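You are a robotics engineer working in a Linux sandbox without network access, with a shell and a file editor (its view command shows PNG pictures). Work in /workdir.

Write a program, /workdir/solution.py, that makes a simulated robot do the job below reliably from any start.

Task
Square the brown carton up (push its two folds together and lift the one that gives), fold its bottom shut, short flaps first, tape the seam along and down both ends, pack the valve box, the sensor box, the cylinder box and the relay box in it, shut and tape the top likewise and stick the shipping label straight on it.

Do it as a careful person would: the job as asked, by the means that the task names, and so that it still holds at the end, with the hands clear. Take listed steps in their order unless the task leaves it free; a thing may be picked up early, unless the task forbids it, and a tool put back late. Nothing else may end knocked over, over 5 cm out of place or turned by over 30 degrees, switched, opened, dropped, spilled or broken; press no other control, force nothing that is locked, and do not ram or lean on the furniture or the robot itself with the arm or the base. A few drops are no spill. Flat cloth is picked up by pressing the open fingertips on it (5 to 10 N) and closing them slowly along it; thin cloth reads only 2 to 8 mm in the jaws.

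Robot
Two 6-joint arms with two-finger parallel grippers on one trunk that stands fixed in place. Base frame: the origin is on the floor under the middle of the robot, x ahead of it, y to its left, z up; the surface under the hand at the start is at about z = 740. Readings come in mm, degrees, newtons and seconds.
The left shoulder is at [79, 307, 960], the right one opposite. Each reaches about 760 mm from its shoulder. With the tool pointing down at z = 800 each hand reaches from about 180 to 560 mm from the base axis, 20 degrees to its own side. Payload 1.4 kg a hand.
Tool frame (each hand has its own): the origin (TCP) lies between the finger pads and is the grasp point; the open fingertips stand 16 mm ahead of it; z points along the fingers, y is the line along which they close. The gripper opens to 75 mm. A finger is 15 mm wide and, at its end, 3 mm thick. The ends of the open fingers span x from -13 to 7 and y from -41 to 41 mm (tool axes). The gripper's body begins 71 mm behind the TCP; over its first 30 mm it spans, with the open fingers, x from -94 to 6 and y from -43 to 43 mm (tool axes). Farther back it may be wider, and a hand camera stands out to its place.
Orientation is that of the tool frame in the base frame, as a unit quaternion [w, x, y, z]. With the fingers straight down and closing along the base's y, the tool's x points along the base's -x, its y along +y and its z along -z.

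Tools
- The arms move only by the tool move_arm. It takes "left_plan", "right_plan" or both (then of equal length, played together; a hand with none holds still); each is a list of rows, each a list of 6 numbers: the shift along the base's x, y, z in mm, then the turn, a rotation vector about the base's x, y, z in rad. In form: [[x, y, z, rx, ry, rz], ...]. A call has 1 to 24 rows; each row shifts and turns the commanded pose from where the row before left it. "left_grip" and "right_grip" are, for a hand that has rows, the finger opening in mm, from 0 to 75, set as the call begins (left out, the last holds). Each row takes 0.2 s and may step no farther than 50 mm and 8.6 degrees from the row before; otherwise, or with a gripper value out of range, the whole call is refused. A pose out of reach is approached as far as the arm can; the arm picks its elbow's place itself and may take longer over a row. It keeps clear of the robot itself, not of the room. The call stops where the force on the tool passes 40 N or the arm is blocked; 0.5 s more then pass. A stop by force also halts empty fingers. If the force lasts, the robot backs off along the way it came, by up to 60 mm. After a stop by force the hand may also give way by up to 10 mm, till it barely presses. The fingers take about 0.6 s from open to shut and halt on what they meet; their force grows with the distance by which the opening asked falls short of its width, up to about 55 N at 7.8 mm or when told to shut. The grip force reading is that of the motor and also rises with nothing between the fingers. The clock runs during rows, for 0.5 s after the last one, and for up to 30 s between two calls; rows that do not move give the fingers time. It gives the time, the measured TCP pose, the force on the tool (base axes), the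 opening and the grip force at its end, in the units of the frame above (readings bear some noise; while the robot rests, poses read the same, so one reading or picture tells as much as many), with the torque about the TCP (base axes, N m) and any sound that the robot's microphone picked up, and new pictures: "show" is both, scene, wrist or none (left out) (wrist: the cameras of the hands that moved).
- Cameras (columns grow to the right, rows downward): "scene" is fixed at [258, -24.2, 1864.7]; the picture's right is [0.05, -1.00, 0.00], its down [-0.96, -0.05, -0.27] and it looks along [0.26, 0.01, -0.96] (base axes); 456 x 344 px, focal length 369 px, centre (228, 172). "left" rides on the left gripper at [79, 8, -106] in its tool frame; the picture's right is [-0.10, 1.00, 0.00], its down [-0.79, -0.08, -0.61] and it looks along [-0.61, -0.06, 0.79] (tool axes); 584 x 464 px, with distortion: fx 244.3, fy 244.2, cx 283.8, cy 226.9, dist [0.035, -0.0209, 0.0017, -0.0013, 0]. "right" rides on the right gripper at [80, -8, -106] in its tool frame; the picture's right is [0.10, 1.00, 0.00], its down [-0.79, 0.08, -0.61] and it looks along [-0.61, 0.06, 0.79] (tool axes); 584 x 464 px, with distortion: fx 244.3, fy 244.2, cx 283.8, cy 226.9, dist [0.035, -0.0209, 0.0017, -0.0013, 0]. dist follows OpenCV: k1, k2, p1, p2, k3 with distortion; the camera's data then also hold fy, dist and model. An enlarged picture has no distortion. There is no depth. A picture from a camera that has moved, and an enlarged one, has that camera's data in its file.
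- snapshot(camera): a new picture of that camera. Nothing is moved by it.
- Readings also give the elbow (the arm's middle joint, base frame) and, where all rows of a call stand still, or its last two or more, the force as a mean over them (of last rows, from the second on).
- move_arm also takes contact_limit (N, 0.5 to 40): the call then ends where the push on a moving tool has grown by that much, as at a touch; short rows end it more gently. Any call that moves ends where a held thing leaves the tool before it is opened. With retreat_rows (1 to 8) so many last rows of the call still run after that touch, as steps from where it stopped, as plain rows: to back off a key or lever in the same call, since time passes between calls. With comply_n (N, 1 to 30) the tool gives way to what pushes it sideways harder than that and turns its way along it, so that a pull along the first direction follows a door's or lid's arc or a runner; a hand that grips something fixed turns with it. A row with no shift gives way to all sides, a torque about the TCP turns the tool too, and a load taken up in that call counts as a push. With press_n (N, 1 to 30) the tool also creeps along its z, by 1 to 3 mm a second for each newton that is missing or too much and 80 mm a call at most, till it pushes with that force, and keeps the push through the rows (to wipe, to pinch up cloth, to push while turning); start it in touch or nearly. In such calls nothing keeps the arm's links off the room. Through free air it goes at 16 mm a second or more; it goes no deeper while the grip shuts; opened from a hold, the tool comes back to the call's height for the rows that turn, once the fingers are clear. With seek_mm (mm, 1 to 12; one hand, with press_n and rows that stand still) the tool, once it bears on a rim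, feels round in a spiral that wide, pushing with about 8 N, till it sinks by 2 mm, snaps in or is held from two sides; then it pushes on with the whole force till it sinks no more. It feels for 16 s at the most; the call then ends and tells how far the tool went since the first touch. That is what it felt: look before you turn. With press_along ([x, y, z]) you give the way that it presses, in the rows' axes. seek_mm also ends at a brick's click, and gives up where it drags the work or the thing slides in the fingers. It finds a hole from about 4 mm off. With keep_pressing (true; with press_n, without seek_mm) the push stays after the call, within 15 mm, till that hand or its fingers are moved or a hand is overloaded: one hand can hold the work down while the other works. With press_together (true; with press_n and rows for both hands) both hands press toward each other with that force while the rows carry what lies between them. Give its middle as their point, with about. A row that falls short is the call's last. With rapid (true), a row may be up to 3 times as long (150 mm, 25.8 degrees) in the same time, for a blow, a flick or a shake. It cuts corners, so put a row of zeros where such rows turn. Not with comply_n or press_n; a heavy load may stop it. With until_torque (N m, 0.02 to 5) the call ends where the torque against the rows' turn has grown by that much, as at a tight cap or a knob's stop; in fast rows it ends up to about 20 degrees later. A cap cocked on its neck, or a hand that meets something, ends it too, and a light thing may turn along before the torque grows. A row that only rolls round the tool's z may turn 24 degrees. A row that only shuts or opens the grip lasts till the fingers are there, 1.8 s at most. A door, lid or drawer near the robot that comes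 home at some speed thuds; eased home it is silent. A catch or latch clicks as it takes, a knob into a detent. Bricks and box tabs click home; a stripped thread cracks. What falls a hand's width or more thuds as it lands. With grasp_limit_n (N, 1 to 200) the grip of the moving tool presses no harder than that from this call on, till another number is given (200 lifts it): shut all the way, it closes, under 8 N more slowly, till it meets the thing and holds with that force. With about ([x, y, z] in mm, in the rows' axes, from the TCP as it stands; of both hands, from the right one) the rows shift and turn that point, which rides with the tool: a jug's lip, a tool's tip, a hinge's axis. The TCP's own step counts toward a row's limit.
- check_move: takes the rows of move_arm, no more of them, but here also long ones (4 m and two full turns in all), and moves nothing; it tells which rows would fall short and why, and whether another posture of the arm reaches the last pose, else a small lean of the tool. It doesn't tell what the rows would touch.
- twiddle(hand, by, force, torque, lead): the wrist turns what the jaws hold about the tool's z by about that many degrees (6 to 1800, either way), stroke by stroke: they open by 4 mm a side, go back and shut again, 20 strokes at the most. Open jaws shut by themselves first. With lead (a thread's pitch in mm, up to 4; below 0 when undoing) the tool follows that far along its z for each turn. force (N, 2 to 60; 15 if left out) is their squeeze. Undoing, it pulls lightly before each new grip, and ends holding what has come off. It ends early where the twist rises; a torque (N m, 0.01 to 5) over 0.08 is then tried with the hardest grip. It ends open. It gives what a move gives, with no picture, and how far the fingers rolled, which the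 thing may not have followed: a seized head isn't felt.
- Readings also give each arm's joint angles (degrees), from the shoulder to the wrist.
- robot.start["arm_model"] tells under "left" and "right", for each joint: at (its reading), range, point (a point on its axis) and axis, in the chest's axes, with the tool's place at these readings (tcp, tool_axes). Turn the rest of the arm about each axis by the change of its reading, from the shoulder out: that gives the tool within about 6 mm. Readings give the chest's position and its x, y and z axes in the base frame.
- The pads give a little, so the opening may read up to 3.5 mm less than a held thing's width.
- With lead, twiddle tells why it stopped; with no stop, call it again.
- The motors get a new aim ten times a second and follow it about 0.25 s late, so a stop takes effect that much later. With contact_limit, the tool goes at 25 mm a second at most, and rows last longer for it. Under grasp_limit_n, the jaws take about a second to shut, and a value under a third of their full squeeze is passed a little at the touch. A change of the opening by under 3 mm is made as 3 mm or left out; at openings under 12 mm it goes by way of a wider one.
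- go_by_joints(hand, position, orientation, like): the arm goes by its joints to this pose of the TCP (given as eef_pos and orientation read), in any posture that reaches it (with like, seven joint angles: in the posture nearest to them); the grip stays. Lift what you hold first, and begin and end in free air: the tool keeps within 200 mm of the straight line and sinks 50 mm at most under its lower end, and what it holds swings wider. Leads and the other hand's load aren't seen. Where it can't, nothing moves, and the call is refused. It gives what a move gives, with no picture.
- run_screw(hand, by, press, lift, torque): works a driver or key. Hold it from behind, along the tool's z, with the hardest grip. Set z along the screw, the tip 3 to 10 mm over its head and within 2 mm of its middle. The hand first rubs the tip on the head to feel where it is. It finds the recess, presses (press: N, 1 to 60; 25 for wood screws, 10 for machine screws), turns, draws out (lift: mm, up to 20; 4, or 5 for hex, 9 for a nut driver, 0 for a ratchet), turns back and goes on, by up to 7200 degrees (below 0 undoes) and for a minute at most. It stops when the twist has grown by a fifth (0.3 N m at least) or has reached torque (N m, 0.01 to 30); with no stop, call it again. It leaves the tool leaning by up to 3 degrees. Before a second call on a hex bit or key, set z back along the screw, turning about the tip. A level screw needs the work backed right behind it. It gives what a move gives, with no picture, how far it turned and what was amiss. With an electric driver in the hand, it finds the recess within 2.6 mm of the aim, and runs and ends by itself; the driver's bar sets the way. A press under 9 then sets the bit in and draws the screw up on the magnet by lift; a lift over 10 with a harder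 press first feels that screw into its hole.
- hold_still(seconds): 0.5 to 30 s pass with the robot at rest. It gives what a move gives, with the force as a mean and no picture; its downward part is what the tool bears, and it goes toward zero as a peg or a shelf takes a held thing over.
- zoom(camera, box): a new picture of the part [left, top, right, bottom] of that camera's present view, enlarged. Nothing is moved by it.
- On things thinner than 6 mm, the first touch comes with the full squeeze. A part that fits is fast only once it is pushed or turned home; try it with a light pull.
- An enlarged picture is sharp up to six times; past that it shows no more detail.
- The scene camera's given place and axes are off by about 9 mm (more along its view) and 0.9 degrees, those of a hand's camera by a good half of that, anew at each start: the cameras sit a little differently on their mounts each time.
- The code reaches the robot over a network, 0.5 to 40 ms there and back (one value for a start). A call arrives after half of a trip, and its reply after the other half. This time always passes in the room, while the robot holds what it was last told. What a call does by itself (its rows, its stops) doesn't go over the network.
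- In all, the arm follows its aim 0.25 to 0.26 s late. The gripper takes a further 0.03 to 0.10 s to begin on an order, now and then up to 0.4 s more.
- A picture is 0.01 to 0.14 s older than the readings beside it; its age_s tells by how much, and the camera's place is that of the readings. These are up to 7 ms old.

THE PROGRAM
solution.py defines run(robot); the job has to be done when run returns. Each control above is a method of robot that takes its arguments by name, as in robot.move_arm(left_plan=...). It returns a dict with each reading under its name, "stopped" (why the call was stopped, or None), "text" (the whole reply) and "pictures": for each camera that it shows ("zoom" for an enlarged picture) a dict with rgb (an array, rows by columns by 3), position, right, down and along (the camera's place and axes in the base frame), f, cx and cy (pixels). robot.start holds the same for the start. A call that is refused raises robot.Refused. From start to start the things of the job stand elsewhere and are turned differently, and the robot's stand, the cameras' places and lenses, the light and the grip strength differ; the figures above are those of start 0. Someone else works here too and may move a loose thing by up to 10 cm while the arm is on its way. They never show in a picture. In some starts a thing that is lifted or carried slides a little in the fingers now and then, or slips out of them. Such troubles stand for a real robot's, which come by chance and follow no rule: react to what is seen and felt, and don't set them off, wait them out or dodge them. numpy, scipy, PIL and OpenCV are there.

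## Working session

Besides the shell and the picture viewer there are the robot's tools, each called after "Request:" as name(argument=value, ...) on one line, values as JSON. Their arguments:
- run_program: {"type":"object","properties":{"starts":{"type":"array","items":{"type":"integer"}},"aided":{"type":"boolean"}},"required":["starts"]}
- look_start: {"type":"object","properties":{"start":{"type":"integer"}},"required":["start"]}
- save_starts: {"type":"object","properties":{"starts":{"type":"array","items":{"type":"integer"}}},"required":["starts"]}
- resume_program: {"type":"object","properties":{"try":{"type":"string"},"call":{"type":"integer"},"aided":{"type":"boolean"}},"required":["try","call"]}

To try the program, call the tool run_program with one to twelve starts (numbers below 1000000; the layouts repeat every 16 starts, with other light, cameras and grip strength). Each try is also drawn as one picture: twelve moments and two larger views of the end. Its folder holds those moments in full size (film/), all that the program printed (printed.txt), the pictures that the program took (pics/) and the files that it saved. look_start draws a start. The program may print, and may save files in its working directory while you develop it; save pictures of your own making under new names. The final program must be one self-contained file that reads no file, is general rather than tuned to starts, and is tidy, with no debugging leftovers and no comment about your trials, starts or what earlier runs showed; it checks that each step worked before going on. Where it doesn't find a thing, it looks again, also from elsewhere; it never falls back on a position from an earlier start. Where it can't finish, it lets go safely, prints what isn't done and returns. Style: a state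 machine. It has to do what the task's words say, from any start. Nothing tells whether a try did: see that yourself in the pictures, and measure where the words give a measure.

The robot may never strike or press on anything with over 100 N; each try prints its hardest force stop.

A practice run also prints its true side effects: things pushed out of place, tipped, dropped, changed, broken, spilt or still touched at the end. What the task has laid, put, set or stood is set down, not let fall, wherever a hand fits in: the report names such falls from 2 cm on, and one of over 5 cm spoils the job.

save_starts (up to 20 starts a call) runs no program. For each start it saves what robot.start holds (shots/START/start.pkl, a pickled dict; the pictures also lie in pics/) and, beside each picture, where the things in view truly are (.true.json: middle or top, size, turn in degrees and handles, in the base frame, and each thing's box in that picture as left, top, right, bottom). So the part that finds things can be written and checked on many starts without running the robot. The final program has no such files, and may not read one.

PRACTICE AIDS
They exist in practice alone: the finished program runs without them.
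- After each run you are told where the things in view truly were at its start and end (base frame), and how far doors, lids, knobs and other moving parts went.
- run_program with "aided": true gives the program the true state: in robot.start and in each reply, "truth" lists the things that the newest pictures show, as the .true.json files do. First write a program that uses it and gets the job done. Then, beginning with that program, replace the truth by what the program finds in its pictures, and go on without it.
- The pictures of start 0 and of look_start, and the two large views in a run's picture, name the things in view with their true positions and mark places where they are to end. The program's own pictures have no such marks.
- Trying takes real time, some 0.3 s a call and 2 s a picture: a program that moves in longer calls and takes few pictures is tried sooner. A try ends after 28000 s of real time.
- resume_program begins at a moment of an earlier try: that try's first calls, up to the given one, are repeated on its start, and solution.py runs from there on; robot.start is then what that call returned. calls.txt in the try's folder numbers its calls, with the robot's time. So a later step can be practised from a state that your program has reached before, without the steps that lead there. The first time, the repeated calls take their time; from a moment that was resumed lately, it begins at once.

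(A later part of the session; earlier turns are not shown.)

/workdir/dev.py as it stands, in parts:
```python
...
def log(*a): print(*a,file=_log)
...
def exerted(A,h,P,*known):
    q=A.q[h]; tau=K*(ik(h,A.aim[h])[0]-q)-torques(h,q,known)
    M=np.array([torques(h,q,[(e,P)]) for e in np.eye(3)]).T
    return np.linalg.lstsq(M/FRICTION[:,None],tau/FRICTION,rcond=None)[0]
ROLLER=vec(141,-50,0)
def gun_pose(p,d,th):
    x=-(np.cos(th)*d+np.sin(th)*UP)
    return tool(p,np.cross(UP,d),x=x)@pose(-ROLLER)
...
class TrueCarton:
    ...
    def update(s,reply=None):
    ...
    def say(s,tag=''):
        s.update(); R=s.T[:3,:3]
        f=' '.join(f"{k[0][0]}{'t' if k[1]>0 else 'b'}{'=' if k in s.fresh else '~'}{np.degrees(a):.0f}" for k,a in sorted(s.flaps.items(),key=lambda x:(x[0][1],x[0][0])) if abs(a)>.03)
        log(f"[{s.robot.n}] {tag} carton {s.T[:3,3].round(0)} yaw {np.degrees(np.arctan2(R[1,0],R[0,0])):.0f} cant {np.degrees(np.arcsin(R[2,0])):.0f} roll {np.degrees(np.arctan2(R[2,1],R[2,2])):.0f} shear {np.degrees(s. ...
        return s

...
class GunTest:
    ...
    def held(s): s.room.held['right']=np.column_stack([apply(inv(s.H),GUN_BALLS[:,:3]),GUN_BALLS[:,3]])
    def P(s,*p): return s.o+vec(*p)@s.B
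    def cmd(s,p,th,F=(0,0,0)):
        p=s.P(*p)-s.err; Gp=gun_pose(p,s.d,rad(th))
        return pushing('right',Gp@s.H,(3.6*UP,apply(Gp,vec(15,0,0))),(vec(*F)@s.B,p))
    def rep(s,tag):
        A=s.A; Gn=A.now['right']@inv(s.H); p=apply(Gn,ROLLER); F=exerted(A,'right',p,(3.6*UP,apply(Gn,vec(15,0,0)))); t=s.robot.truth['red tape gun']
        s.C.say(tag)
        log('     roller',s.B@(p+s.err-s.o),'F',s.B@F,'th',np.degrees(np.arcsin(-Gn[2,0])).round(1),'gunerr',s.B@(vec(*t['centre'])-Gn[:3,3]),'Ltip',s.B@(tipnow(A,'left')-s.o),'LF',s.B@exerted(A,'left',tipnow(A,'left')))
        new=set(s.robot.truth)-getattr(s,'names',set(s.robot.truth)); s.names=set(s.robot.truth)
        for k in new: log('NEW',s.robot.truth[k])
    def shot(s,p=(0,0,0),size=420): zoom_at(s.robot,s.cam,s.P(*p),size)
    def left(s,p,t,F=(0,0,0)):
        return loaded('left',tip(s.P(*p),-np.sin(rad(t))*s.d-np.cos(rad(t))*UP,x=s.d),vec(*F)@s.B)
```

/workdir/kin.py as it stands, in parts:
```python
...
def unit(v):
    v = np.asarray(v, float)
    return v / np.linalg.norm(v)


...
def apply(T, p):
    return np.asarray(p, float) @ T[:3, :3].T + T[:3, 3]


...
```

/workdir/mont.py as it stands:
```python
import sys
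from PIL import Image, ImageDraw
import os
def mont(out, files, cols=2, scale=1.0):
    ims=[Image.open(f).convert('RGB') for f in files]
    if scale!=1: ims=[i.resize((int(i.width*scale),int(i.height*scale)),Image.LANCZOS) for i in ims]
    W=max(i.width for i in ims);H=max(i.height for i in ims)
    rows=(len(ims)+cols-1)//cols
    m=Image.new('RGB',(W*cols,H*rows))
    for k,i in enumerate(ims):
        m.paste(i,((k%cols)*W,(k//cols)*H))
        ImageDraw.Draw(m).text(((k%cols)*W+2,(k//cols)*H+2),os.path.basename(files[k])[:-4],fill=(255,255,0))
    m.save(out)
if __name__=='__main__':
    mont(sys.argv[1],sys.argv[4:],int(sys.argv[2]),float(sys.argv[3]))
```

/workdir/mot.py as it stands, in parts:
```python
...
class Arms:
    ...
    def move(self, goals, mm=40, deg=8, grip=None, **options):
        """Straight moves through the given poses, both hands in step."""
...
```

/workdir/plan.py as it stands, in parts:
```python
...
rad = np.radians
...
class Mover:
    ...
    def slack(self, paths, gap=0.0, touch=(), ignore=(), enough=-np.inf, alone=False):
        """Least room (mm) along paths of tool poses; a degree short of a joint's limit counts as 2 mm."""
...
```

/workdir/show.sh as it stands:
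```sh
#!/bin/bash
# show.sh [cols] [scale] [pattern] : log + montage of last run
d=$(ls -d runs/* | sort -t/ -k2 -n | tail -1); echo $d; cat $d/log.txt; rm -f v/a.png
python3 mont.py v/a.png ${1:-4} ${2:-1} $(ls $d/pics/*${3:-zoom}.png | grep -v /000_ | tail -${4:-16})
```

Request:
resume_program(try="039_start5", call=112, aided=true)

```text
start 5: the program ran to its end; ended at 170 s after 16 calls; force stops 0; side effects: pk carton back bottom is still touched; pk carton front bottom is still touched; pk gun is still touched; picture: runs/040_start5/film.png
truly, at the start (base frame, mm): brown carton middle [420.0, -105.0, 742.0], turned -90.0 degrees; valve box middle [462.0, 112.0, 758.0], turned 30.0 degrees; brown carton inside top [375.0, -105.0, 818.0], turned -90.0 degrees; sensor box middle [295.0, 196.0, 754.0], turned 174.0 degrees; cylinder box middle [303.0, 260.0, 756.0], turned 0.0 degrees; relay box middle [389.0, 335.0, 757.0], turned -121.0 degrees; shipping label middle [565.0, 110.0, 815.0], turned -90.0 degrees; brown carton left bottom flap middle [335.0, -70.0, 748.0], turned to 0.0 degrees (shut 90.0, open 0.0); brown carton front bottom flap middle [331.0, -105.0, 742.0], turned to 0.0 degrees (shut 90.0, open 0.0); brown carton left wall middle [420.0, -70.0, 748.0], turned to 2.0 degrees (shut 90.0, open 0.0); brown carton back bottom flap middle [331.0, -255.0, 751.0], turned to 0.0 degrees (shut 90.0, open 0.0); brown carton left top flap middle [505.0, -70.0, 748.0], turned to 0.0 degrees (shut 90.0, open 0.0); brown carton front top flap middle [509.0, -105.0, 742.0], turned to 0.0 degrees (shut 90.0, open 0.0); brown carton back wall middle [420.0, -255.0, 751.0], turned to 178.0 degrees (shut 90.0, open 0.0); label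 feeder middle [596.0, 110.0, 777.0], turned -90.0 degrees; brown carton back top flap middle [509.0, -255.0, 751.0], turned to 0.0 degrees (shut 90.0, open 0.0)
truly, at the end (base frame, mm): brown carton middle [374.0, -128.0, 866.0], turned -54.0 degrees; valve box middle [468.0, 103.0, 758.0], turned 42.0 degrees; brown carton inside top [436.0, -82.0, 911.0], turned -54.0 degrees; sensor box middle [295.0, 196.0, 754.0], turned 174.0 degrees; cylinder box middle [303.0, 260.0, 756.0], turned 0.0 degrees; relay box middle [389.0, 335.0, 757.0], turned -121.0 degrees; shipping label middle [565.0, 110.0, 815.0], turned -90.0 degrees; brown carton left bottom flap middle [393.0, -26.0, 907.0], turned to 98.9 degrees (shut 90.0, open 0.0); brown carton left wall middle [372.0, 5.0, 866.0], turned to 87.4 degrees (shut 90.0, open 0.0); red tape gun middle [508.0, -168.0, 1024.0], turned -53.0 degrees; brown carton front bottom flap middle [405.0, -105.0, 917.0], turned to 90.5 degrees (shut 90.0, open 0.0); brown carton back bottom flap middle [471.0, -65.0, 917.0], turned to 90.4 degrees (shut 90.0, open 0.0); brown carton back wall middle [502.0, -42.0, 866.0], turned to 92.6 degrees (shut 90.0, open 0.0); brown carton right bottom flap middle [483.0, -144.0, 912.0], turned to 92.5 degrees (shut 90.0, open 0.0); brown carton left top flap middle [372.0, 5.0, 781.0], turned to 1.0 degrees (shut 90.0, open 0.0); brown carton front top flap middle [374.0, -128.0, 778.0], turned to 0.9 degrees (shut 90.0, open 0.0)
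truly, parts that move: brown carton left bottom flap turns from 90 (shut) to 0 (open) degrees: 0 at the start, 0 to 99 on the way, 98.9 at the end; brown carton front bottom flap turns from 90 (shut) to 0 (open) degrees: 0 at the start, -1.4 to 90.5 on the way, 90.5 at the end; brown carton left wall turns from 90 (shut) to 0 (open) degrees: 2 at the start, 2 to 87.4 on the way, 87.4 at the end; brown carton back bottom flap turns from 90 (shut) to 0 (open) degrees: 0 at the start, -1.4 to 90.4 on the way, 90.4 at the end; brown carton left top flap turns from 90 (shut) to 0 (open) degrees: 0 at the start, 0 to 1 on the way, 1 at the end; brown carton front top flap turns from 90 (shut) to 0 (open) degrees: 0 at the start, -2.2 to 1.9 on the way, 0.9 at the end; brown carton back wall turns from 90 (shut) to 0 (open) degrees: 178 at the start, 92.5 to 178 on the way, 92.6 at the end; brown carton back top flap turns from 90 (shut) to 0 (open) degrees: 0 at the start, -0.9 to 3.3 on the way, 0.8 at the end
```

```bash
cd /workdir; ./show.sh 3 1 '' 3
```

```text
runs/040_start5
resumed 0.6999999999998252 /workdir/runs/039_start5/aims.pkl
[1]  carton [439. -84. 866.] yaw 126 cant -0 roll 180 shear 87 bb=50 fb=48 lb=99 rb=92 bt=2
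[6]  t=153.5 L p[ 455.2  -15.2 1018.7] e[ 2.8 -3.9 -2.9] F[ 3.8 -2.8  1.1] g0.0 R p[ 414.4 -526.2  768. ] e[ 3.5 -2.7  7. ] F[ 1.  -0.5  1.4] g21.9
[10] touch carton [438. -84. 866.] yaw 126 cant -0 roll 180 shear 87 bb=66 fb=63 lb=99 rb=92
[11] held carton [438. -85. 866.] yaw 126 cant 0 roll -180 shear 87 bb=90 fb=90 lb=99 rb=92
[13] near carton [438. -85. 866.] yaw 126 cant -0 roll -180 shear 87 bb=90 fb=90 lb=99 rb=92
     roller [-160.6    5.9  -38.7] F [-1.1 -1.5 -0.5] th 51.0 gunerr [ 2.4 -7.5  2.8] Ltip [73.2  2.4 -1.3] LF [ -4.2  -0.1 -19.2]
```

View /workdir/v/a.png

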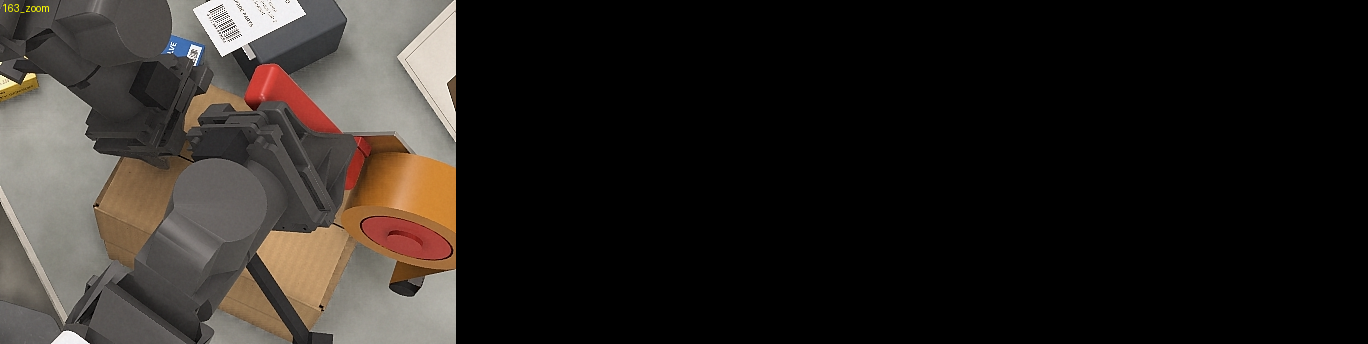

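```bash
cd /workdir; tail -2 runs/040_start5/calls.txt; sed -i 's/\*${3:-zoom}.png/*${3-zoom}.png/' show.sh; cat > solution.py <<'EOF'
import sys; sys.path.insert(0,'/workdir')
from dev import *
def run(robot):
    g=GunTest(robot); A,M,C=g.A,g.M,g.C; g.held(); g.err=vec(3,-5,0)@g.B
    def go(p,th,F):
        T=g.cmd(p,th,F); sl=M.slack({'right':[gun_pose(g.P(*p),g.d,rad(th))@g.H]},gap=22,ignore=('carton',))
        A.move({'right':T},mm=8,deg=3); g.rep(f'{p} {th} {F} slack {sl:.0f}')
    go((-140,0,-40),55,(0,0,0))
    go((-126,0,-40),55,(6,0,0)); g.robot.snapshot(camera='right')
    go((-126,0,-20),55,(6,0,0))
    go((-126,0,0),55,(6,0,0)); g.robot.snapshot(camera='right'); g.shot((-110,0,0),250)
    go((-122,0,9),55,(4,0,-4))
    go((-113,0,12),55,(2,0,-6))
    go((-95,0,12),60,(2,0,-6))
    go((-75,0,12),65,(2,0,-6)); g.robot.snapshot(camera='right'); g.shot((-110,0,0),250); g.robot.snapshot(camera='left')
EOF
```

```text
127 169.5 s snapshot
128 169.5 s snapshot
```

Request:
resume_program(try="040_start5", call=125, aided=true)

```text
start 5: the program ran to its end; ended at 179 s after 15 calls; force stops 0; side effects: pk carton back bottom is still touched; pk carton front bottom is still touched; pk gun is still touched; picture: runs/041_start5/film.png
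truly, at the start (base frame, mm): brown carton middle [420.0, -105.0, 742.0], turned -90.0 degrees; valve box middle [462.0, 112.0, 758.0], turned 30.0 degrees; brown carton inside top [375.0, -105.0, 818.0], turned -90.0 degrees; sensor box middle [295.0, 196.0, 754.0], turned 174.0 degrees; cylinder box middle [303.0, 260.0, 756.0], turned 0.0 degrees; relay box middle [389.0, 335.0, 757.0], turned -121.0 degrees; shipping label middle [565.0, 110.0, 815.0], turned -90.0 degrees; brown carton left bottom flap middle [335.0, -70.0, 748.0], turned to 0.0 degrees (shut 90.0, open 0.0); brown carton front bottom flap middle [331.0, -105.0, 742.0], turned to 0.0 degrees (shut 90.0, open 0.0); brown carton left wall middle [420.0, -70.0, 748.0], turned to 2.0 degrees (shut 90.0, open 0.0); brown carton back bottom flap middle [331.0, -255.0, 751.0], turned to 0.0 degrees (shut 90.0, open 0.0); brown carton left top flap middle [505.0, -70.0, 748.0], turned to 0.0 degrees (shut 90.0, open 0.0); brown carton front top flap middle [509.0, -105.0, 742.0], turned to 0.0 degrees (shut 90.0, open 0.0); brown carton back wall middle [420.0, -255.0, 751.0], turned to 178.0 degrees (shut 90.0, open 0.0); label feeder middle [596.0, 110.0, 777.0], turned -90.0 degrees; brown carton back top flap middle [509.0, -255.0, 751.0], turned to 0.0 degrees (shut 90.0, open 0.0)
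truly, at the end (base frame, mm): brown carton middle [374.0, -128.0, 866.0], turned -54.0 degrees; valve box middle [468.0, 103.0, 758.0], turned 42.0 degrees; brown carton inside top [436.0, -82.0, 911.0], turned -54.0 degrees; sensor box middle [295.0, 196.0, 754.0], turned 174.0 degrees; cylinder box middle [303.0, 260.0, 756.0], turned 0.0 degrees; relay box middle [389.0, 335.0, 757.0], turned -121.0 degrees; shipping label middle [565.0, 110.0, 815.0], turned -90.0 degrees; brown carton left bottom flap middle [393.0, -26.0, 907.0], turned to 98.9 degrees (shut 90.0, open 0.0); brown carton left wall middle [372.0, 5.0, 866.0], turned to 87.4 degrees (shut 90.0, open 0.0); red tape gun middle [476.0, -169.0, 1052.0], turned -67.0 degrees; brown carton front bottom flap middle [405.0, -105.0, 917.0], turned to 90.5 degrees (shut 90.0, open 0.0); brown carton back bottom flap middle [471.0, -65.0, 917.0], turned to 90.4 degrees (shut 90.0, open 0.0); brown carton back wall middle [502.0, -42.0, 866.0], turned to 92.6 degrees (shut 90.0, open 0.0); brown carton left top flap middle [372.0, 5.0, 781.0], turned to 1.0 degrees (shut 90.0, open 0.0); brown carton right bottom flap middle [483.0, -144.0, 912.0], turned to 92.5 degrees (shut 90.0, open 0.0); brown carton front top flap middle [374.0, -128.0, 778.0], turned to 0.9 degrees (shut 90.0, open 0.0)
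truly, parts that move: brown carton left bottom flap turns from 90 (shut) to 0 (open) degrees: 0 at the start, 0 to 98.9 on the way, 98.9 at the end; brown carton front bottom flap turns from 90 (shut) to 0 (open) degrees: 0 at the start, 0 to 90.5 on the way, 90.5 at the end; brown carton left wall turns from 90 (shut) to 0 (open) degrees: 2 at the start, 2 to 87.4 on the way, 87.4 at the end; brown carton back bottom flap turns from 90 (shut) to 0 (open) degrees: 0 at the start, 0 to 90.4 on the way, 90.4 at the end; brown carton left top flap turns from 90 (shut) to 0 (open) degrees: 0 at the start, 0 to 1 on the way, 1 at the end; brown carton front top flap turns from 90 (shut) to 0 (open) degrees: 0 at the start, -0.1 to 0.9 on the way, 0.9 at the end; brown carton back wall turns from 90 (shut) to 0 (open) degrees: 178 at the start, 92.6 to 178 on the way, 92.6 at the end; brown carton back top flap turns from 90 (shut) to 0 (open) degrees: 0 at the start, 0 to 0 on the way, 0 at the end
```

```bash
cd /workdir; ./show.sh 3 1 '' 6
```

```text
runs/041_start5
resumed 0.7999999999999865 /workdir/runs/040_start5/aims.pkl
[1]  carton [438. -85. 866.] yaw 126 cant -0 roll -180 shear 87 bb=90 fb=90 lb=99 rb=92
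[2] (-140, 0, -40) 55 (0, 0, 0) slack 37 carton [438. -85. 866.] yaw 126 cant -0 roll -180 shear 87 bb=90 fb=90 lb=99 rb=92
     roller [-141.     3.5  -44.9] F [ 0.3 -0.4  0.1] th 54.6 gunerr [ 1.9 -6.9  3.2] Ltip [73.3  0.6 -1.1] LF [ -4.2  -0.1 -19.2]
[3] (-126, 0, -40) 55 (6, 0, 0) slack 25 carton [438. -85. 866.] yaw 126 cant -0 roll -180 shear 87 bb=90 fb=90 lb=99 rb=92
     roller [-123.8   -0.4  -41. ] F [ 5.3 -0.7 -0.4] th 55.8 gunerr [-3.3 -4.9  4.5] Ltip [73.4  0.6 -1.1] LF [ -4.2  -0.1 -19.2]
[5] (-126, 0, -20) 55 (6, 0, 0) slack 26 carton [438. -85. 866.] yaw 126 cant -0 roll -180 shear 87 bb=90 fb=90 lb=99 rb=92
     roller [-116.6   -2.4  -28. ] F [ 4.9 -0.3 -0.8] th 56.6 gunerr [-3.1 -5.1  4. ] Ltip [73.4  0.6 -1. ] LF [ -4.   -0.2 -19. ]
NEW {'name': 'brown carton inside', 'top': [436.0, -82.0, 911.0], 'size': [208.0, 138.0], 'yaw': -54.0}
   [6] move_arm: heard: rip
[6] (-126, 0, 0) 55 (6, 0, 0) slack 33 carton [438. -85. 866.] yaw 126 cant -0 roll -180 shear 87 bb=90 fb=90 lb=99 rb=92
     roller [-111.3    1.1  -16.8] F [5.3 0.5 0.8] th 57.1 gunerr [-2.9 -4.7  3.5] Ltip [73.3  0.6 -1. ] LF [ -4.   -0.2 -19. ]
[9] (-122, 0, 9) 55 (4, 0, -4) slack 34 carton [438. -85. 866.] yaw 126 cant -0 roll -180 shear 87 bb=90 fb=90 lb=99 rb=92
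     roller [-110.6   10.2  -17.3] F [ 4.4  1.3 -1. ] th 57.3 gunerr [-2.9 -5.1  5.1] Ltip [73.3  0.6 -1. ] LF [ -4.   -0.2 -19. ]
[10] (-113, 0, 12) 55 (2, 0, -6) slack 29 carton [438. -85. 866.] yaw 126 cant -0 roll -180 shear 87 bb=90 fb=90 lb=99 rb=92
     roller [-112.6   24.8  -21.9] F [ 3.6  1.1 -1.9] th 56.2 gunerr [-2.7 -6.6  5.5] Ltip [73.3  0.6 -1. ] LF [ -4.   -0.2 -19. ]
[11] (-95, 0, 12) 60 (2, 0, -6) slack 39 carton [438. -85. 866.] yaw 126 cant -0 roll -180 shear 87 bb=90 fb=90 lb=99 rb=92
     roller [-108.5   30.7  -19.5] F [ 4.9  0.7 -2.2] th 58.3 gunerr [-3.7 -5.6  5. ] Ltip [73.3  0.6 -1. ] LF [ -4.   -0.2 -19. ]
[12] (-75, 0, 12) 65 (2, 0, -6) slack 43 carton [438. -85. 866.] yaw 126 cant -0 roll -180 shear 87 bb=90 fb=90 lb=99 rb=92
     roller [-105.4   39.2  -18.9] F [ 6.5  0.6 -1.6] th 60.4 gunerr [-4.4 -5.5  5.6] Ltip [73.3  0.6 -1. ] LF [ -4.   -0.2 -19. ]
```

View /workdir/v/a.png

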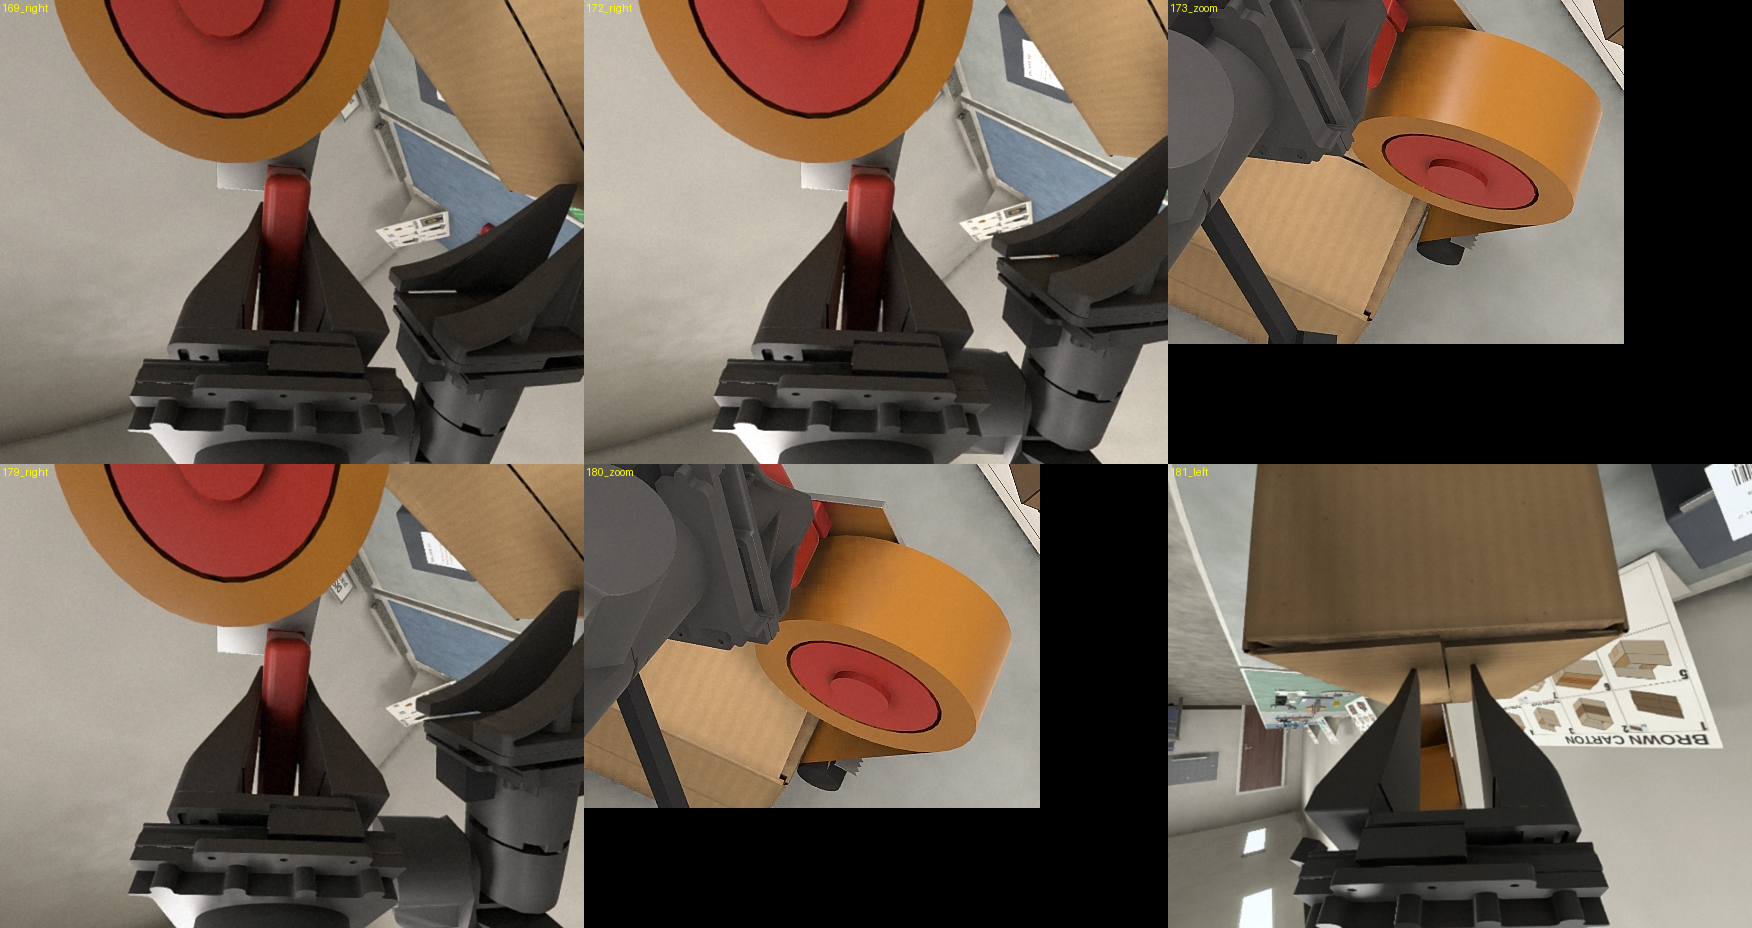

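```bash
cd /workdir; cat > solution.py <<'EOF'
import sys; sys.path.insert(0,'/workdir')
from dev import *
def run(robot):
    g=GunTest(robot); A,M,C=g.A,g.M,g.C; g.held(); g.err=vec(0,-5,0)@g.B
    def go(p,th,F):
        T=g.cmd(p,th,F); sl=M.slack({'right':[gun_pose(g.P(*p),g.d,rad(th))@g.H]},gap=22,ignore=('carton',))
        A.move({'right':T},mm=8,deg=3); g.rep(f'{p} {th} {F} slack {sl:.0f}')
    log(g.robot.truth['red tape gun'])
    go((-120,0,10),55,(4,0,2))
    go((-120,0,25),55,(2,0,2)); g.shot((-110,0,0),250)
    go((-130,0,45),55,(0,0,2)); g.shot((-110,0,0),250)
    go((-170,0,45),55,(0,0,2)); g.shot((-110,0,0),250);  g.robot.snapshot(camera='left')
    go((-220,0,45),55,(0,0,2)); g.shot((-130,0,0),300)
EOF
```

```text
(no output)
```

Request:
resume_program(try="041_start5", call=131, aided=true)

```text
start 5: the program ran to its end; ended at 183 s after 11 calls; force stops 0; side effects: pk carton back bottom is still touched; pk carton front bottom is still touched; pk gun is still touched; picture: runs/042_start5/film.png
truly, at the start (base frame, mm): brown carton middle [420.0, -105.0, 742.0], turned -90.0 degrees; valve box middle [462.0, 112.0, 758.0], turned 30.0 degrees; brown carton inside top [375.0, -105.0, 818.0], turned -90.0 degrees; sensor box middle [295.0, 196.0, 754.0], turned 174.0 degrees; cylinder box middle [303.0, 260.0, 756.0], turned 0.0 degrees; relay box middle [389.0, 335.0, 757.0], turned -121.0 degrees; shipping label middle [565.0, 110.0, 815.0], turned -90.0 degrees; brown carton left bottom flap middle [335.0, -70.0, 748.0], turned to 0.0 degrees (shut 90.0, open 0.0); brown carton front bottom flap middle [331.0, -105.0, 742.0], turned to 0.0 degrees (shut 90.0, open 0.0); brown carton left wall middle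 [420.0, -70.0, 748.0], turned to 2.0 degrees (shut 90.0, open 0.0); brown carton back bottom flap middle [331.0, -255.0, 751.0], turned to 0.0 degrees (shut 90.0, open 0.0); brown carton left top flap middle [505.0, -70.0, 748.0], turned to 0.0 degrees (shut 90.0, open 0.0); brown carton front top flap middle [509.0, -105.0, 742.0], turned to 0.0 degrees (shut 90.0, open 0.0); brown carton back wall middle [420.0, -255.0, 751.0], turned to 178.0 degrees (shut 90.0, open 0.0); label feeder middle [596.0, 110.0, 777.0], turned -90.0 degrees; brown carton back top flap middle [509.0, -255.0, 751.0], turned to 0.0 degrees (shut 90.0, open 0.0)
truly, at the end (base frame, mm): brown carton middle [374.0, -128.0, 866.0], turned -54.0 degrees; valve box middle [468.0, 103.0, 758.0], turned 42.0 degrees; brown carton inside top [436.0, -82.0, 911.0], turned -54.0 degrees; sensor box middle [295.0, 196.0, 754.0], turned 174.0 degrees; cylinder box middle [303.0, 260.0, 756.0], turned 0.0 degrees; relay box middle [389.0, 335.0, 757.0], turned -121.0 degrees; shipping label middle [565.0, 110.0, 815.0], turned -90.0 degrees; brown carton left bottom flap middle [393.0, -26.0, 907.0], turned to 98.9 degrees (shut 90.0, open 0.0); brown carton left wall middle [372.0, 5.0, 866.0], turned to 87.4 degrees (shut 90.0, open 0.0); red tape gun middle [542.0, -228.0, 1127.0], turned -49.0 degrees; brown carton front bottom flap middle [405.0, -105.0, 917.0], turned to 90.5 degrees (shut 90.0, open 0.0); brown carton back bottom flap middle [471.0, -65.0, 917.0], turned to 90.4 degrees (shut 90.0, open 0.0); brown carton back wall middle [502.0, -42.0, 866.0], turned to 92.6 degrees (shut 90.0, open 0.0); brown carton left top flap middle [372.0, 5.0, 781.0], turned to 0.9 degrees (shut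 90.0, open 0.0); brown carton front top flap middle [375.0, -128.0, 778.0], turned to 0.8 degrees (shut 90.0, open 0.0); brown carton right wall middle [504.0, -175.0, 866.0], turned to 87.4 degrees (shut 90.0, open 0.0)
truly, parts that move: brown carton left bottom flap turns from 90 (shut) to 0 (open) degrees: 0 at the start, 0 to 98.9 on the way, 98.9 at the end; brown carton front bottom flap turns from 90 (shut) to 0 (open) degrees: 0 at the start, 0 to 90.5 on the way, 90.5 at the end; brown carton left wall turns from 90 (shut) to 0 (open) degrees: 2 at the start, 2 to 87.4 on the way, 87.4 at the end; brown carton back bottom flap turns from 90 (shut) to 0 (open) degrees: 0 at the start, 0 to 90.4 on the way, 90.4 at the end; brown carton left top flap turns from 90 (shut) to 0 (open) degrees: 0 at the start, 0 to 1 on the way, 0.9 at the end; brown carton front top flap turns from 90 (shut) to 0 (open) degrees: 0 at the start, 0 to 0.9 on the way, 0.8 at the end; brown carton back wall turns from 90 (shut) to 0 (open) degrees: 178 at the start, 92.6 to 178 on the way, 92.6 at the end; brown carton back top flap turns from 90 (shut) to 0 (open) degrees: 0 at the start, 0 to 0 on the way, 0 at the end
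```

```bash
cd /workdir; ./show.sh 3 1 '' 5 | sed 's/carton.*//'
```

```text
runs/042_start5
resumed 0.4000000000000057 /workdir/runs/041_start5/aims.pkl
[1]  
{'name': 'red tape gun', 'centre': [488.0, -151.0, 1051.0], 'size': [307.0, 125.0, 58.0], 'yaw': -53.0, 'tilt': 88, 'foot_top_z': [890.0, 1213.0], 'handles': [[445.0, -96.0, 1116.0]]}
   [2] move_arm: heard: rip
[2] (-120, 0, 10) 55 (4, 0, 2) slack 33 
     roller [-92.6 -16.2   6.7] F [2.1 1.4 2.2] th 57.6 gunerr [-0.3 -4.9  3.7] Ltip [73.2  0.7 -1. ] LF [ -4.   -0.2 -19. ]
[3] (-120, 0, 25) 55 (2, 0, 2) slack 41 
     roller [-98.7 -15.2  23.1] F [0.6 1.4 2.2] th 57.2 gunerr [ 4.  -6.6  3.6] Ltip [73.1  0.7 -1. ] LF [ -4.1  -0.2 -19. ]
[5] (-130, 0, 45) 55 (0, 0, 2) slack 60 
     roller [-131.7  -10.    53.6] F [0.4 0.7 1.3] th 54.2 gunerr [ 3.6 -6.1  3.1] Ltip [73.1  0.7 -1. ] LF [ -4.1  -0.2 -19. ]
[7] (-170, 0, 45) 55 (0, 0, 2) slack 82 
     roller [-173.3   -6.3   63.8] F [-1.5 -2.3 -1.6] th 53.4 gunerr [ 3.  -5.6  3.5] Ltip [73.   0.7 -1. ] LF [ -4.   -0.2 -19. ]
   [10] move_arm: heard: snap
[10] (-220, 0, 45) 55 (0, 0, 2) slack 79 
     roller [-225.2   -3.9   61.2] F [-1.  -1.6 -0.8] th 53.2 gunerr [ 4.1 -5.8  4.3] Ltip [73.   0.7 -0.9] LF [ -4.   -0.2 -19. ]
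```

View /workdir/v/a.png

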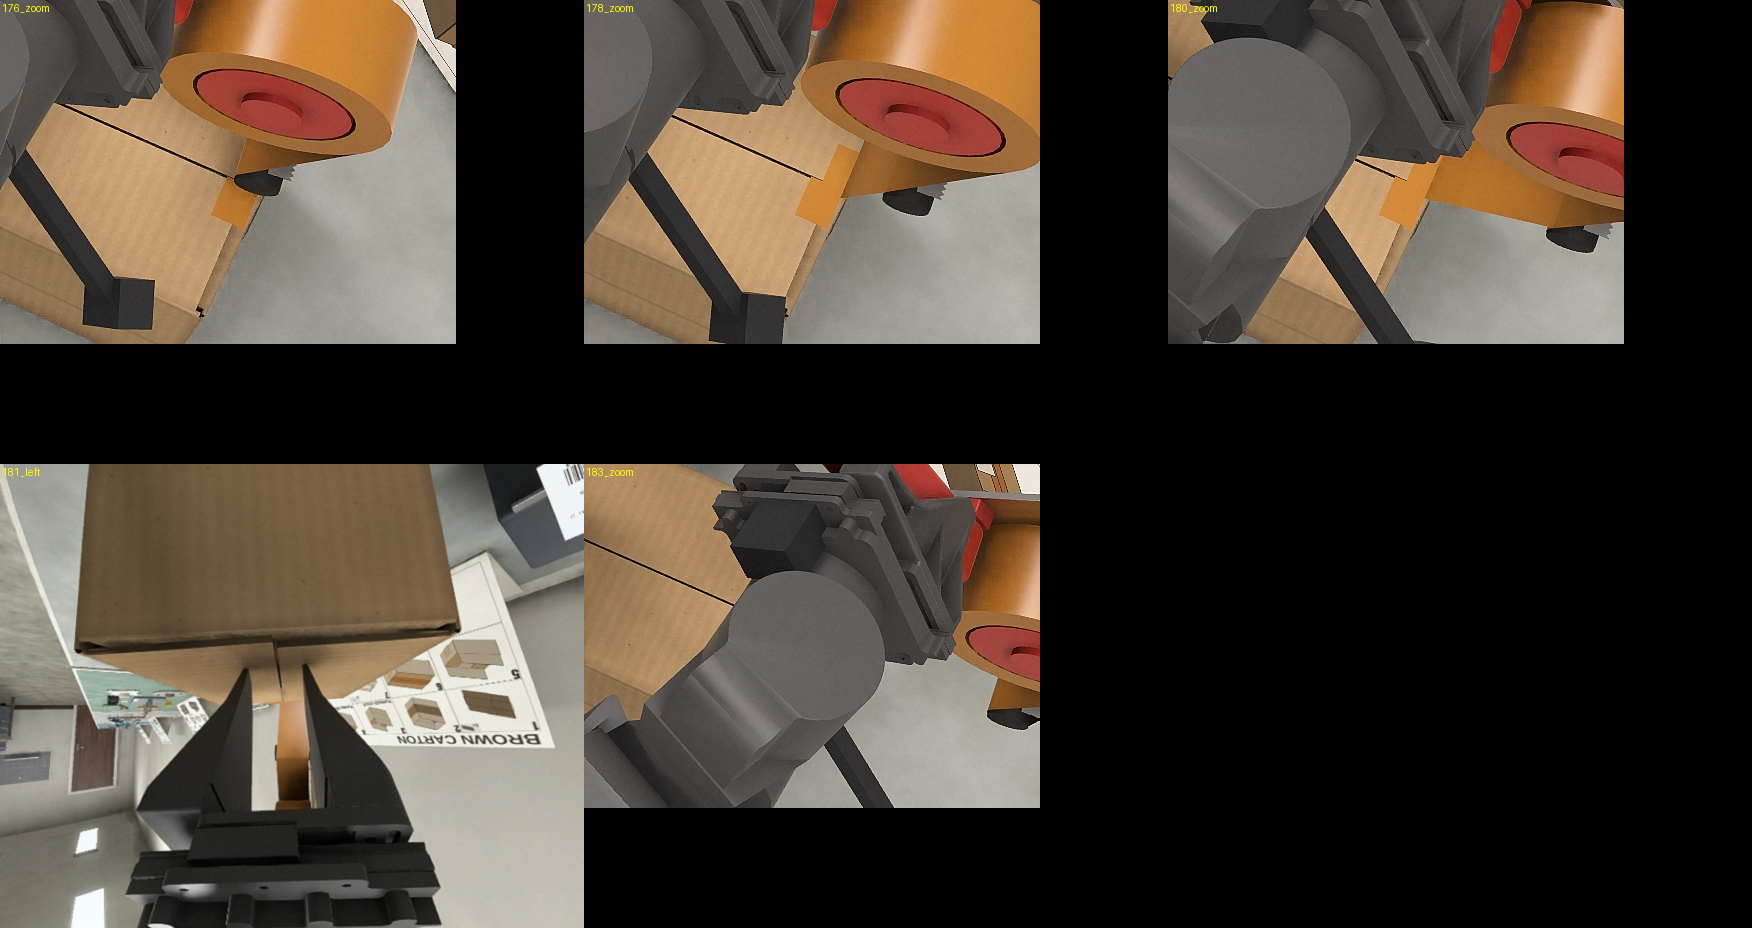

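```bash
cd /workdir
cat >> dev.py <<'EOF'
def true_roller(g):
    t=g.robot.truth['red tape gun']; c=vec(*t['centre']); Gn=g.A.now['right']@inv(g.H)
    if not t.get('handles'): return apply(Gn,ROLLER)+c-Gn[:3,3]
    u=unit(vec(*t['handles'][0])-c); z=unit(Gn[:3,2]-u*(u@Gn[:3,2])); x=rot(z,-np.arctan2(-17,-94))@u
    return c+141*x-50*np.cross(z,x)
def g_now(g):
    Gn=g.A.now['right']@inv(g.H); p=apply(Gn,ROLLER)
    return g.B@(p+g.err-g.o),g.B@exerted(g.A,'right',p,(3.6*UP,apply(Gn,vec(15,0,0))))
def g_go(g,p,th,F,tag=''):
    g.A.move({'right':g.cmd(p,th,F)},mm=8,deg=3); q,f=g_now(g); g.C.update()
    log(f'[{g.robot.n}]{tag} to',vec(*p),round(th),vec(*F),'read',q,'F',f,'true',g.B@(true_roller(g)-g.o),'carton',(g.B@(g.C.T[:3,3]+52.5*UP-g.o)).round(0),[round(np.degrees(g.C.flaps[w,-1])) for w in ('front','back')])
    return q,f
EOF
cat > solution.py <<'EOF'
import sys; sys.path.insert(0,'/workdir')
from dev import *
def run(robot):
    g=GunTest(robot); A,M,C=g.A,g.M,g.C; g.held()
    go=lambda *a: g_go(g,*a)
    go((-155,0,-55),95,(0,0,0))
    g.err=true_roller(g)-apply(A.now['right']@inv(g.H),ROLLER); log(g.B@g.err)
    q,f=go((-140,0,-55),95,(0,0,0))
    q,f=go((-126,0,-55),95,(4,f[1],f[2])); g.shot((-110,0,0),300)
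    for z in (-45,-35,-25,-15,-5):
        q,f=go((q[0],0,z),95,(4,f[1],f[2]))
    w=q[0]
    for a in (30,60,90):
        a=rad(a); q,f=go((w+13*(1-np.cos(a)),0,13*np.sin(a)),90,(4*np.cos(a)+2*np.sin(a),0,-4*np.sin(a)+2*np.cos(a)))
    for s in (-95,-75,-55):
        q,f=go((s,0,q[2]),85,(f[0],f[1],-5))
    g.shot((-70,0,0),300); g.robot.snapshot(camera='right')
    for s in (-35,-15):
        log(M.slack({'right':[gun_pose(g.P(s,0,12),g.d,rad(85))@g.H]},gap=22,ignore=('carton',)))
        q,f=go((s,0,q[2]),85,(f[0],f[1],-5))
    A.move({'left':g.left((70,0,10),45)},mm=8); C.say('left off')
    A.move({'left':g.left((120,0,60),45)},mm=20); C.say('left off'); g.shot((0,0,0),400)
EOF
```

```text
(no output)
```

Request:
resume_program(try="040_start5", call=125, aided=true)

```text
start 5: the program ran to its end; ended at 197 s after 23 calls; force stops 0; side effects: pk gun is still touched; picture: runs/043_start5/film.png
truly, at the start (base frame, mm): brown carton middle [420.0, -105.0, 742.0], turned -90.0 degrees; valve box middle [462.0, 112.0, 758.0], turned 30.0 degrees; brown carton inside top [375.0, -105.0, 818.0], turned -90.0 degrees; sensor box middle [295.0, 196.0, 754.0], turned 174.0 degrees; cylinder box middle [303.0, 260.0, 756.0], turned 0.0 degrees; relay box middle [389.0, 335.0, 757.0], turned -121.0 degrees; shipping label middle [565.0, 110.0, 815.0], turned -90.0 degrees; brown carton left bottom flap middle [335.0, -70.0, 748.0], turned to 0.0 degrees (shut 90.0, open 0.0); brown carton front bottom flap middle [331.0, -105.0, 742.0], turned to 0.0 degrees (shut 90.0, open 0.0); brown carton left wall middle [420.0, -70.0, 748.0], turned to 2.0 degrees (shut 90.0, open 0.0); brown carton back bottom flap middle [331.0, -255.0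, 751.0], turned to 0.0 degrees (shut 90.0, open 0.0); brown carton left top flap middle [505.0, -70.0, 748.0], turned to 0.0 degrees (shut 90.0, open 0.0); brown carton front top flap middle [509.0, -105.0, 742.0], turned to 0.0 degrees (shut 90.0, open 0.0); brown carton back wall middle [420.0, -255.0, 751.0], turned to 178.0 degrees (shut 90.0, open 0.0); label feeder middle [596.0, 110.0, 777.0], turned -90.0 degrees; brown carton back top flap middle [509.0, -255.0, 751.0], turned to 0.0 degrees (shut 90.0, open 0.0)
truly, at the end (base frame, mm): brown carton middle [374.0, -128.0, 866.0], turned -54.0 degrees; valve box middle [468.0, 103.0, 758.0], turned 42.0 degrees; brown carton inside top [436.0, -82.0, 911.0], turned -54.0 degrees; sensor box middle [295.0, 196.0, 754.0], turned 174.0 degrees; cylinder box middle [303.0, 260.0, 756.0], turned 0.0 degrees; shipping label middle [565.0, 110.0, 815.0], turned -90.0 degrees; red tape gun middle [459.0, -125.0, 1077.0], turned -54.0 degrees; brown carton left bottom flap middle [393.0, -26.0, 907.0], turned to 99.0 degrees (shut 90.0, open 0.0); brown carton left wall middle [372.0, 5.0, 866.0], turned to 87.5 degrees (shut 90.0, open 0.0); brown carton front bottom flap middle [405.0, -105.0, 917.0], turned to 90.5 degrees (shut 90.0, open 0.0); brown carton back bottom flap middle [471.0, -65.0, 917.0], turned to 90.4 degrees (shut 90.0, open 0.0); brown carton back wall middle [502.0, -42.0, 866.0], turned to 92.5 degrees (shut 90.0, open 0.0); brown carton left top flap middle [373.0, 5.0, 782.0], turned to 0.9 degrees (shut 90.0, open 0.0); brown carton right bottom flap middle [483.0, -143.0, 912.0], turned to 92.5 degrees (shut 90.0, open 0.0); brown carton front top flap middle [375.0, -128.0, 778.0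], turned to 0.6 degrees (shut 90.0, open 0.0); brown carton right wall middle [504.0, -175.0, 866.0], turned to 87.5 degrees (shut 90.0, open 0.0)
truly, parts that move: brown carton left bottom flap turns from 90 (shut) to 0 (open) degrees: 0 at the start, 0 to 99 on the way, 99 at the end; brown carton front bottom flap turns from 90 (shut) to 0 (open) degrees: 0 at the start, 0 to 90.6 on the way, 90.5 at the end; brown carton left wall turns from 90 (shut) to 0 (open) degrees: 2 at the start, 2 to 87.5 on the way, 87.5 at the end; brown carton back bottom flap turns from 90 (shut) to 0 (open) degrees: 0 at the start, 0 to 90.4 on the way, 90.4 at the end; brown carton left top flap turns from 90 (shut) to 0 (open) degrees: 0 at the start, 0 to 1 on the way, 0.9 at the end; brown carton front top flap turns from 90 (shut) to 0 (open) degrees: 0 at the start, 0 to 0.9 on the way, 0.6 at the end; brown carton back wall turns from 90 (shut) to 0 (open) degrees: 178 at the start, 92.5 to 178 on the way, 92.5 at the end; brown carton back top flap turns from 90 (shut) to 0 (open) degrees: 0 at the start, 0 to 0 on the way, 0 at the end
```

```bash
cd /workdir; ./show.sh 4 1 '' 4
```

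```text
runs/043_start5
resumed 0.7999999999999865 /workdir/runs/040_start5/aims.pkl
[1]  carton [438. -85. 866.] yaw 126 cant -0 roll -180 shear 87 bb=90 fb=90 lb=99 rb=92
[2] to [-155.    0.  -55.] 95 [0. 0. 0.] read [-150.1    6.6  -58.2] F [0.3 0.1 0.9] true [-161.    -1.9  -55.8] carton [ 0. -0.  0.] [90, 90]
[-10.8  -8.4   2.4]
[3] to [-140.    0.  -55.] 95 [0. 0. 0.] read [-136.9    6.1  -62.5] F [-0.  -0.5  1.2] true [-139.5    7.9  -64.1] carton [ 0. -0.  0.] [90, 90]
[4] to [-126.    0.  -55.] 95 [ 4.  -0.5  1.2] read [-121.6    0.9  -53.9] F [ 3.8 -1.3  0.9] true [-126.8    4.1  -54.9] carton [-0. -0.  0.] [90, 90]
   [6] move_arm: heard: rip
[6] to [-121.6    0.   -45. ] 95 [ 4.  -1.3  0.9] read [-121.2   -1.3  -49.6] F [3.7 0.3 2.6] true [-126.     1.1  -51.3] carton [-0. -0.  0.] [90, 90]
[7] to [-121.2    0.   -35. ] 95 [4.  0.3 2.6] read [-121.3   -1.7  -35.5] F [3.9 1.4 3.5] true [-126.3    0.8  -36.6] carton [-0. -0.  0.] [90, 90]
[8] to [-121.3    0.   -25. ] 95 [4.  1.4 3.5] read [-121.3   -1.   -25.2] F [4.  2.  3.9] true [-126.8    3.9  -26.8] carton [-0. -0.  0.] [90, 90]
   [9] move_arm: heard: rip
[9] to [-121.3    0.   -15. ] 95 [4.  2.  3.9] read [-120.9    0.6  -15.5] F [4.1 2.2 4.1] true [-125.1    3.7  -16.3] carton [-0. -0.  0.] [90, 90]
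[10] to [-120.9    0.    -5. ] 95 [4.  2.2 4.1] read [-121.     0.8   -5.1] F [4.2 2.2 4. ] true [-126.5    5.7   -6.7] carton [-0. -0.  0.] [90, 90]
   [11] move_arm: heard: rip
[11] to [-119.3    0.     6.5] 90 [ 4.5  0.  -0.3] read [-117.     0.3    4.4] F [4.4 0.5 0.4] true [-123.     2.9    4.1] carton [-0. -0.  0.] [90, 90]
[12] to [-114.5    0.    11.3] 90 [ 3.7  0.  -2.5] read [-116.6    1.7    4.2] F [ 3.9  1.6 -0.3] true [-122.4    3.8    3.8] carton [-0. -0.  0.] [90, 90]
[13] to [-108.    0.   13.] 90 [ 2.  0. -4.] read [-117.7    1.7    3.6] F [ 2.6  1.5 -1.5] true [-122.     2.8    3.5] carton [-0. -0.  0.] [90, 90]
[14] to [-95.    0.    3.6] 85 [ 2.6  1.5 -5. ] read [-115.6    6.4    1.5] F [ 4.1 -0.6 -5.7] true [-122.3    7.5    3.4] carton [-0. -0.  0.] [90, 90]
[15] to [-75.    0.    1.5] 85 [ 4.1 -0.6 -5. ] read [-111.7    1.5    2.5] F [ 6.6 -1.9 -5.1] true [-120.     5.9    4.6] carton [-0. -0.  0.] [90, 90]
   [16] move_arm: heard: rip
[16] to [-55.    0.    2.5] 85 [ 6.6 -1.9 -5. ] read [18.  -5.5 13.1] F [ 1.2  2.  -3.2] true [11.8 -4.1 11.5] carton [ 0. -0.  0.] [91, 90]
68.587724844653
   [19] move_arm: heard: rip
[19] to [-35.    0.   13.1] 85 [ 1.2  2.  -5. ] read [-1.5  8.3 11.2] F [-1.1  1.  -6. ] true [-2.3 10.7 11.4] carton [ 0. -0.  0.] [90, 90]
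49.07051406500918
[20] to [-15.    0.   11.2] 85 [-1.1  1.  -5. ] read [-13.8   4.8  11. ] F [-1.  -0.7 -6.4] true [-14.2   6.5  11.7] carton [ 0. -0.  0.] [90, 90]
[21] left off carton [438. -85. 866.] yaw 126 cant -0 roll 180 shear 88 bb=90 fb=90 lb=99 rb=92
[22] left off carton [438. -85. 866.] yaw 126 cant -0 roll 180 shear 88 bb=90 fb=90 lb=99 rb=92
```

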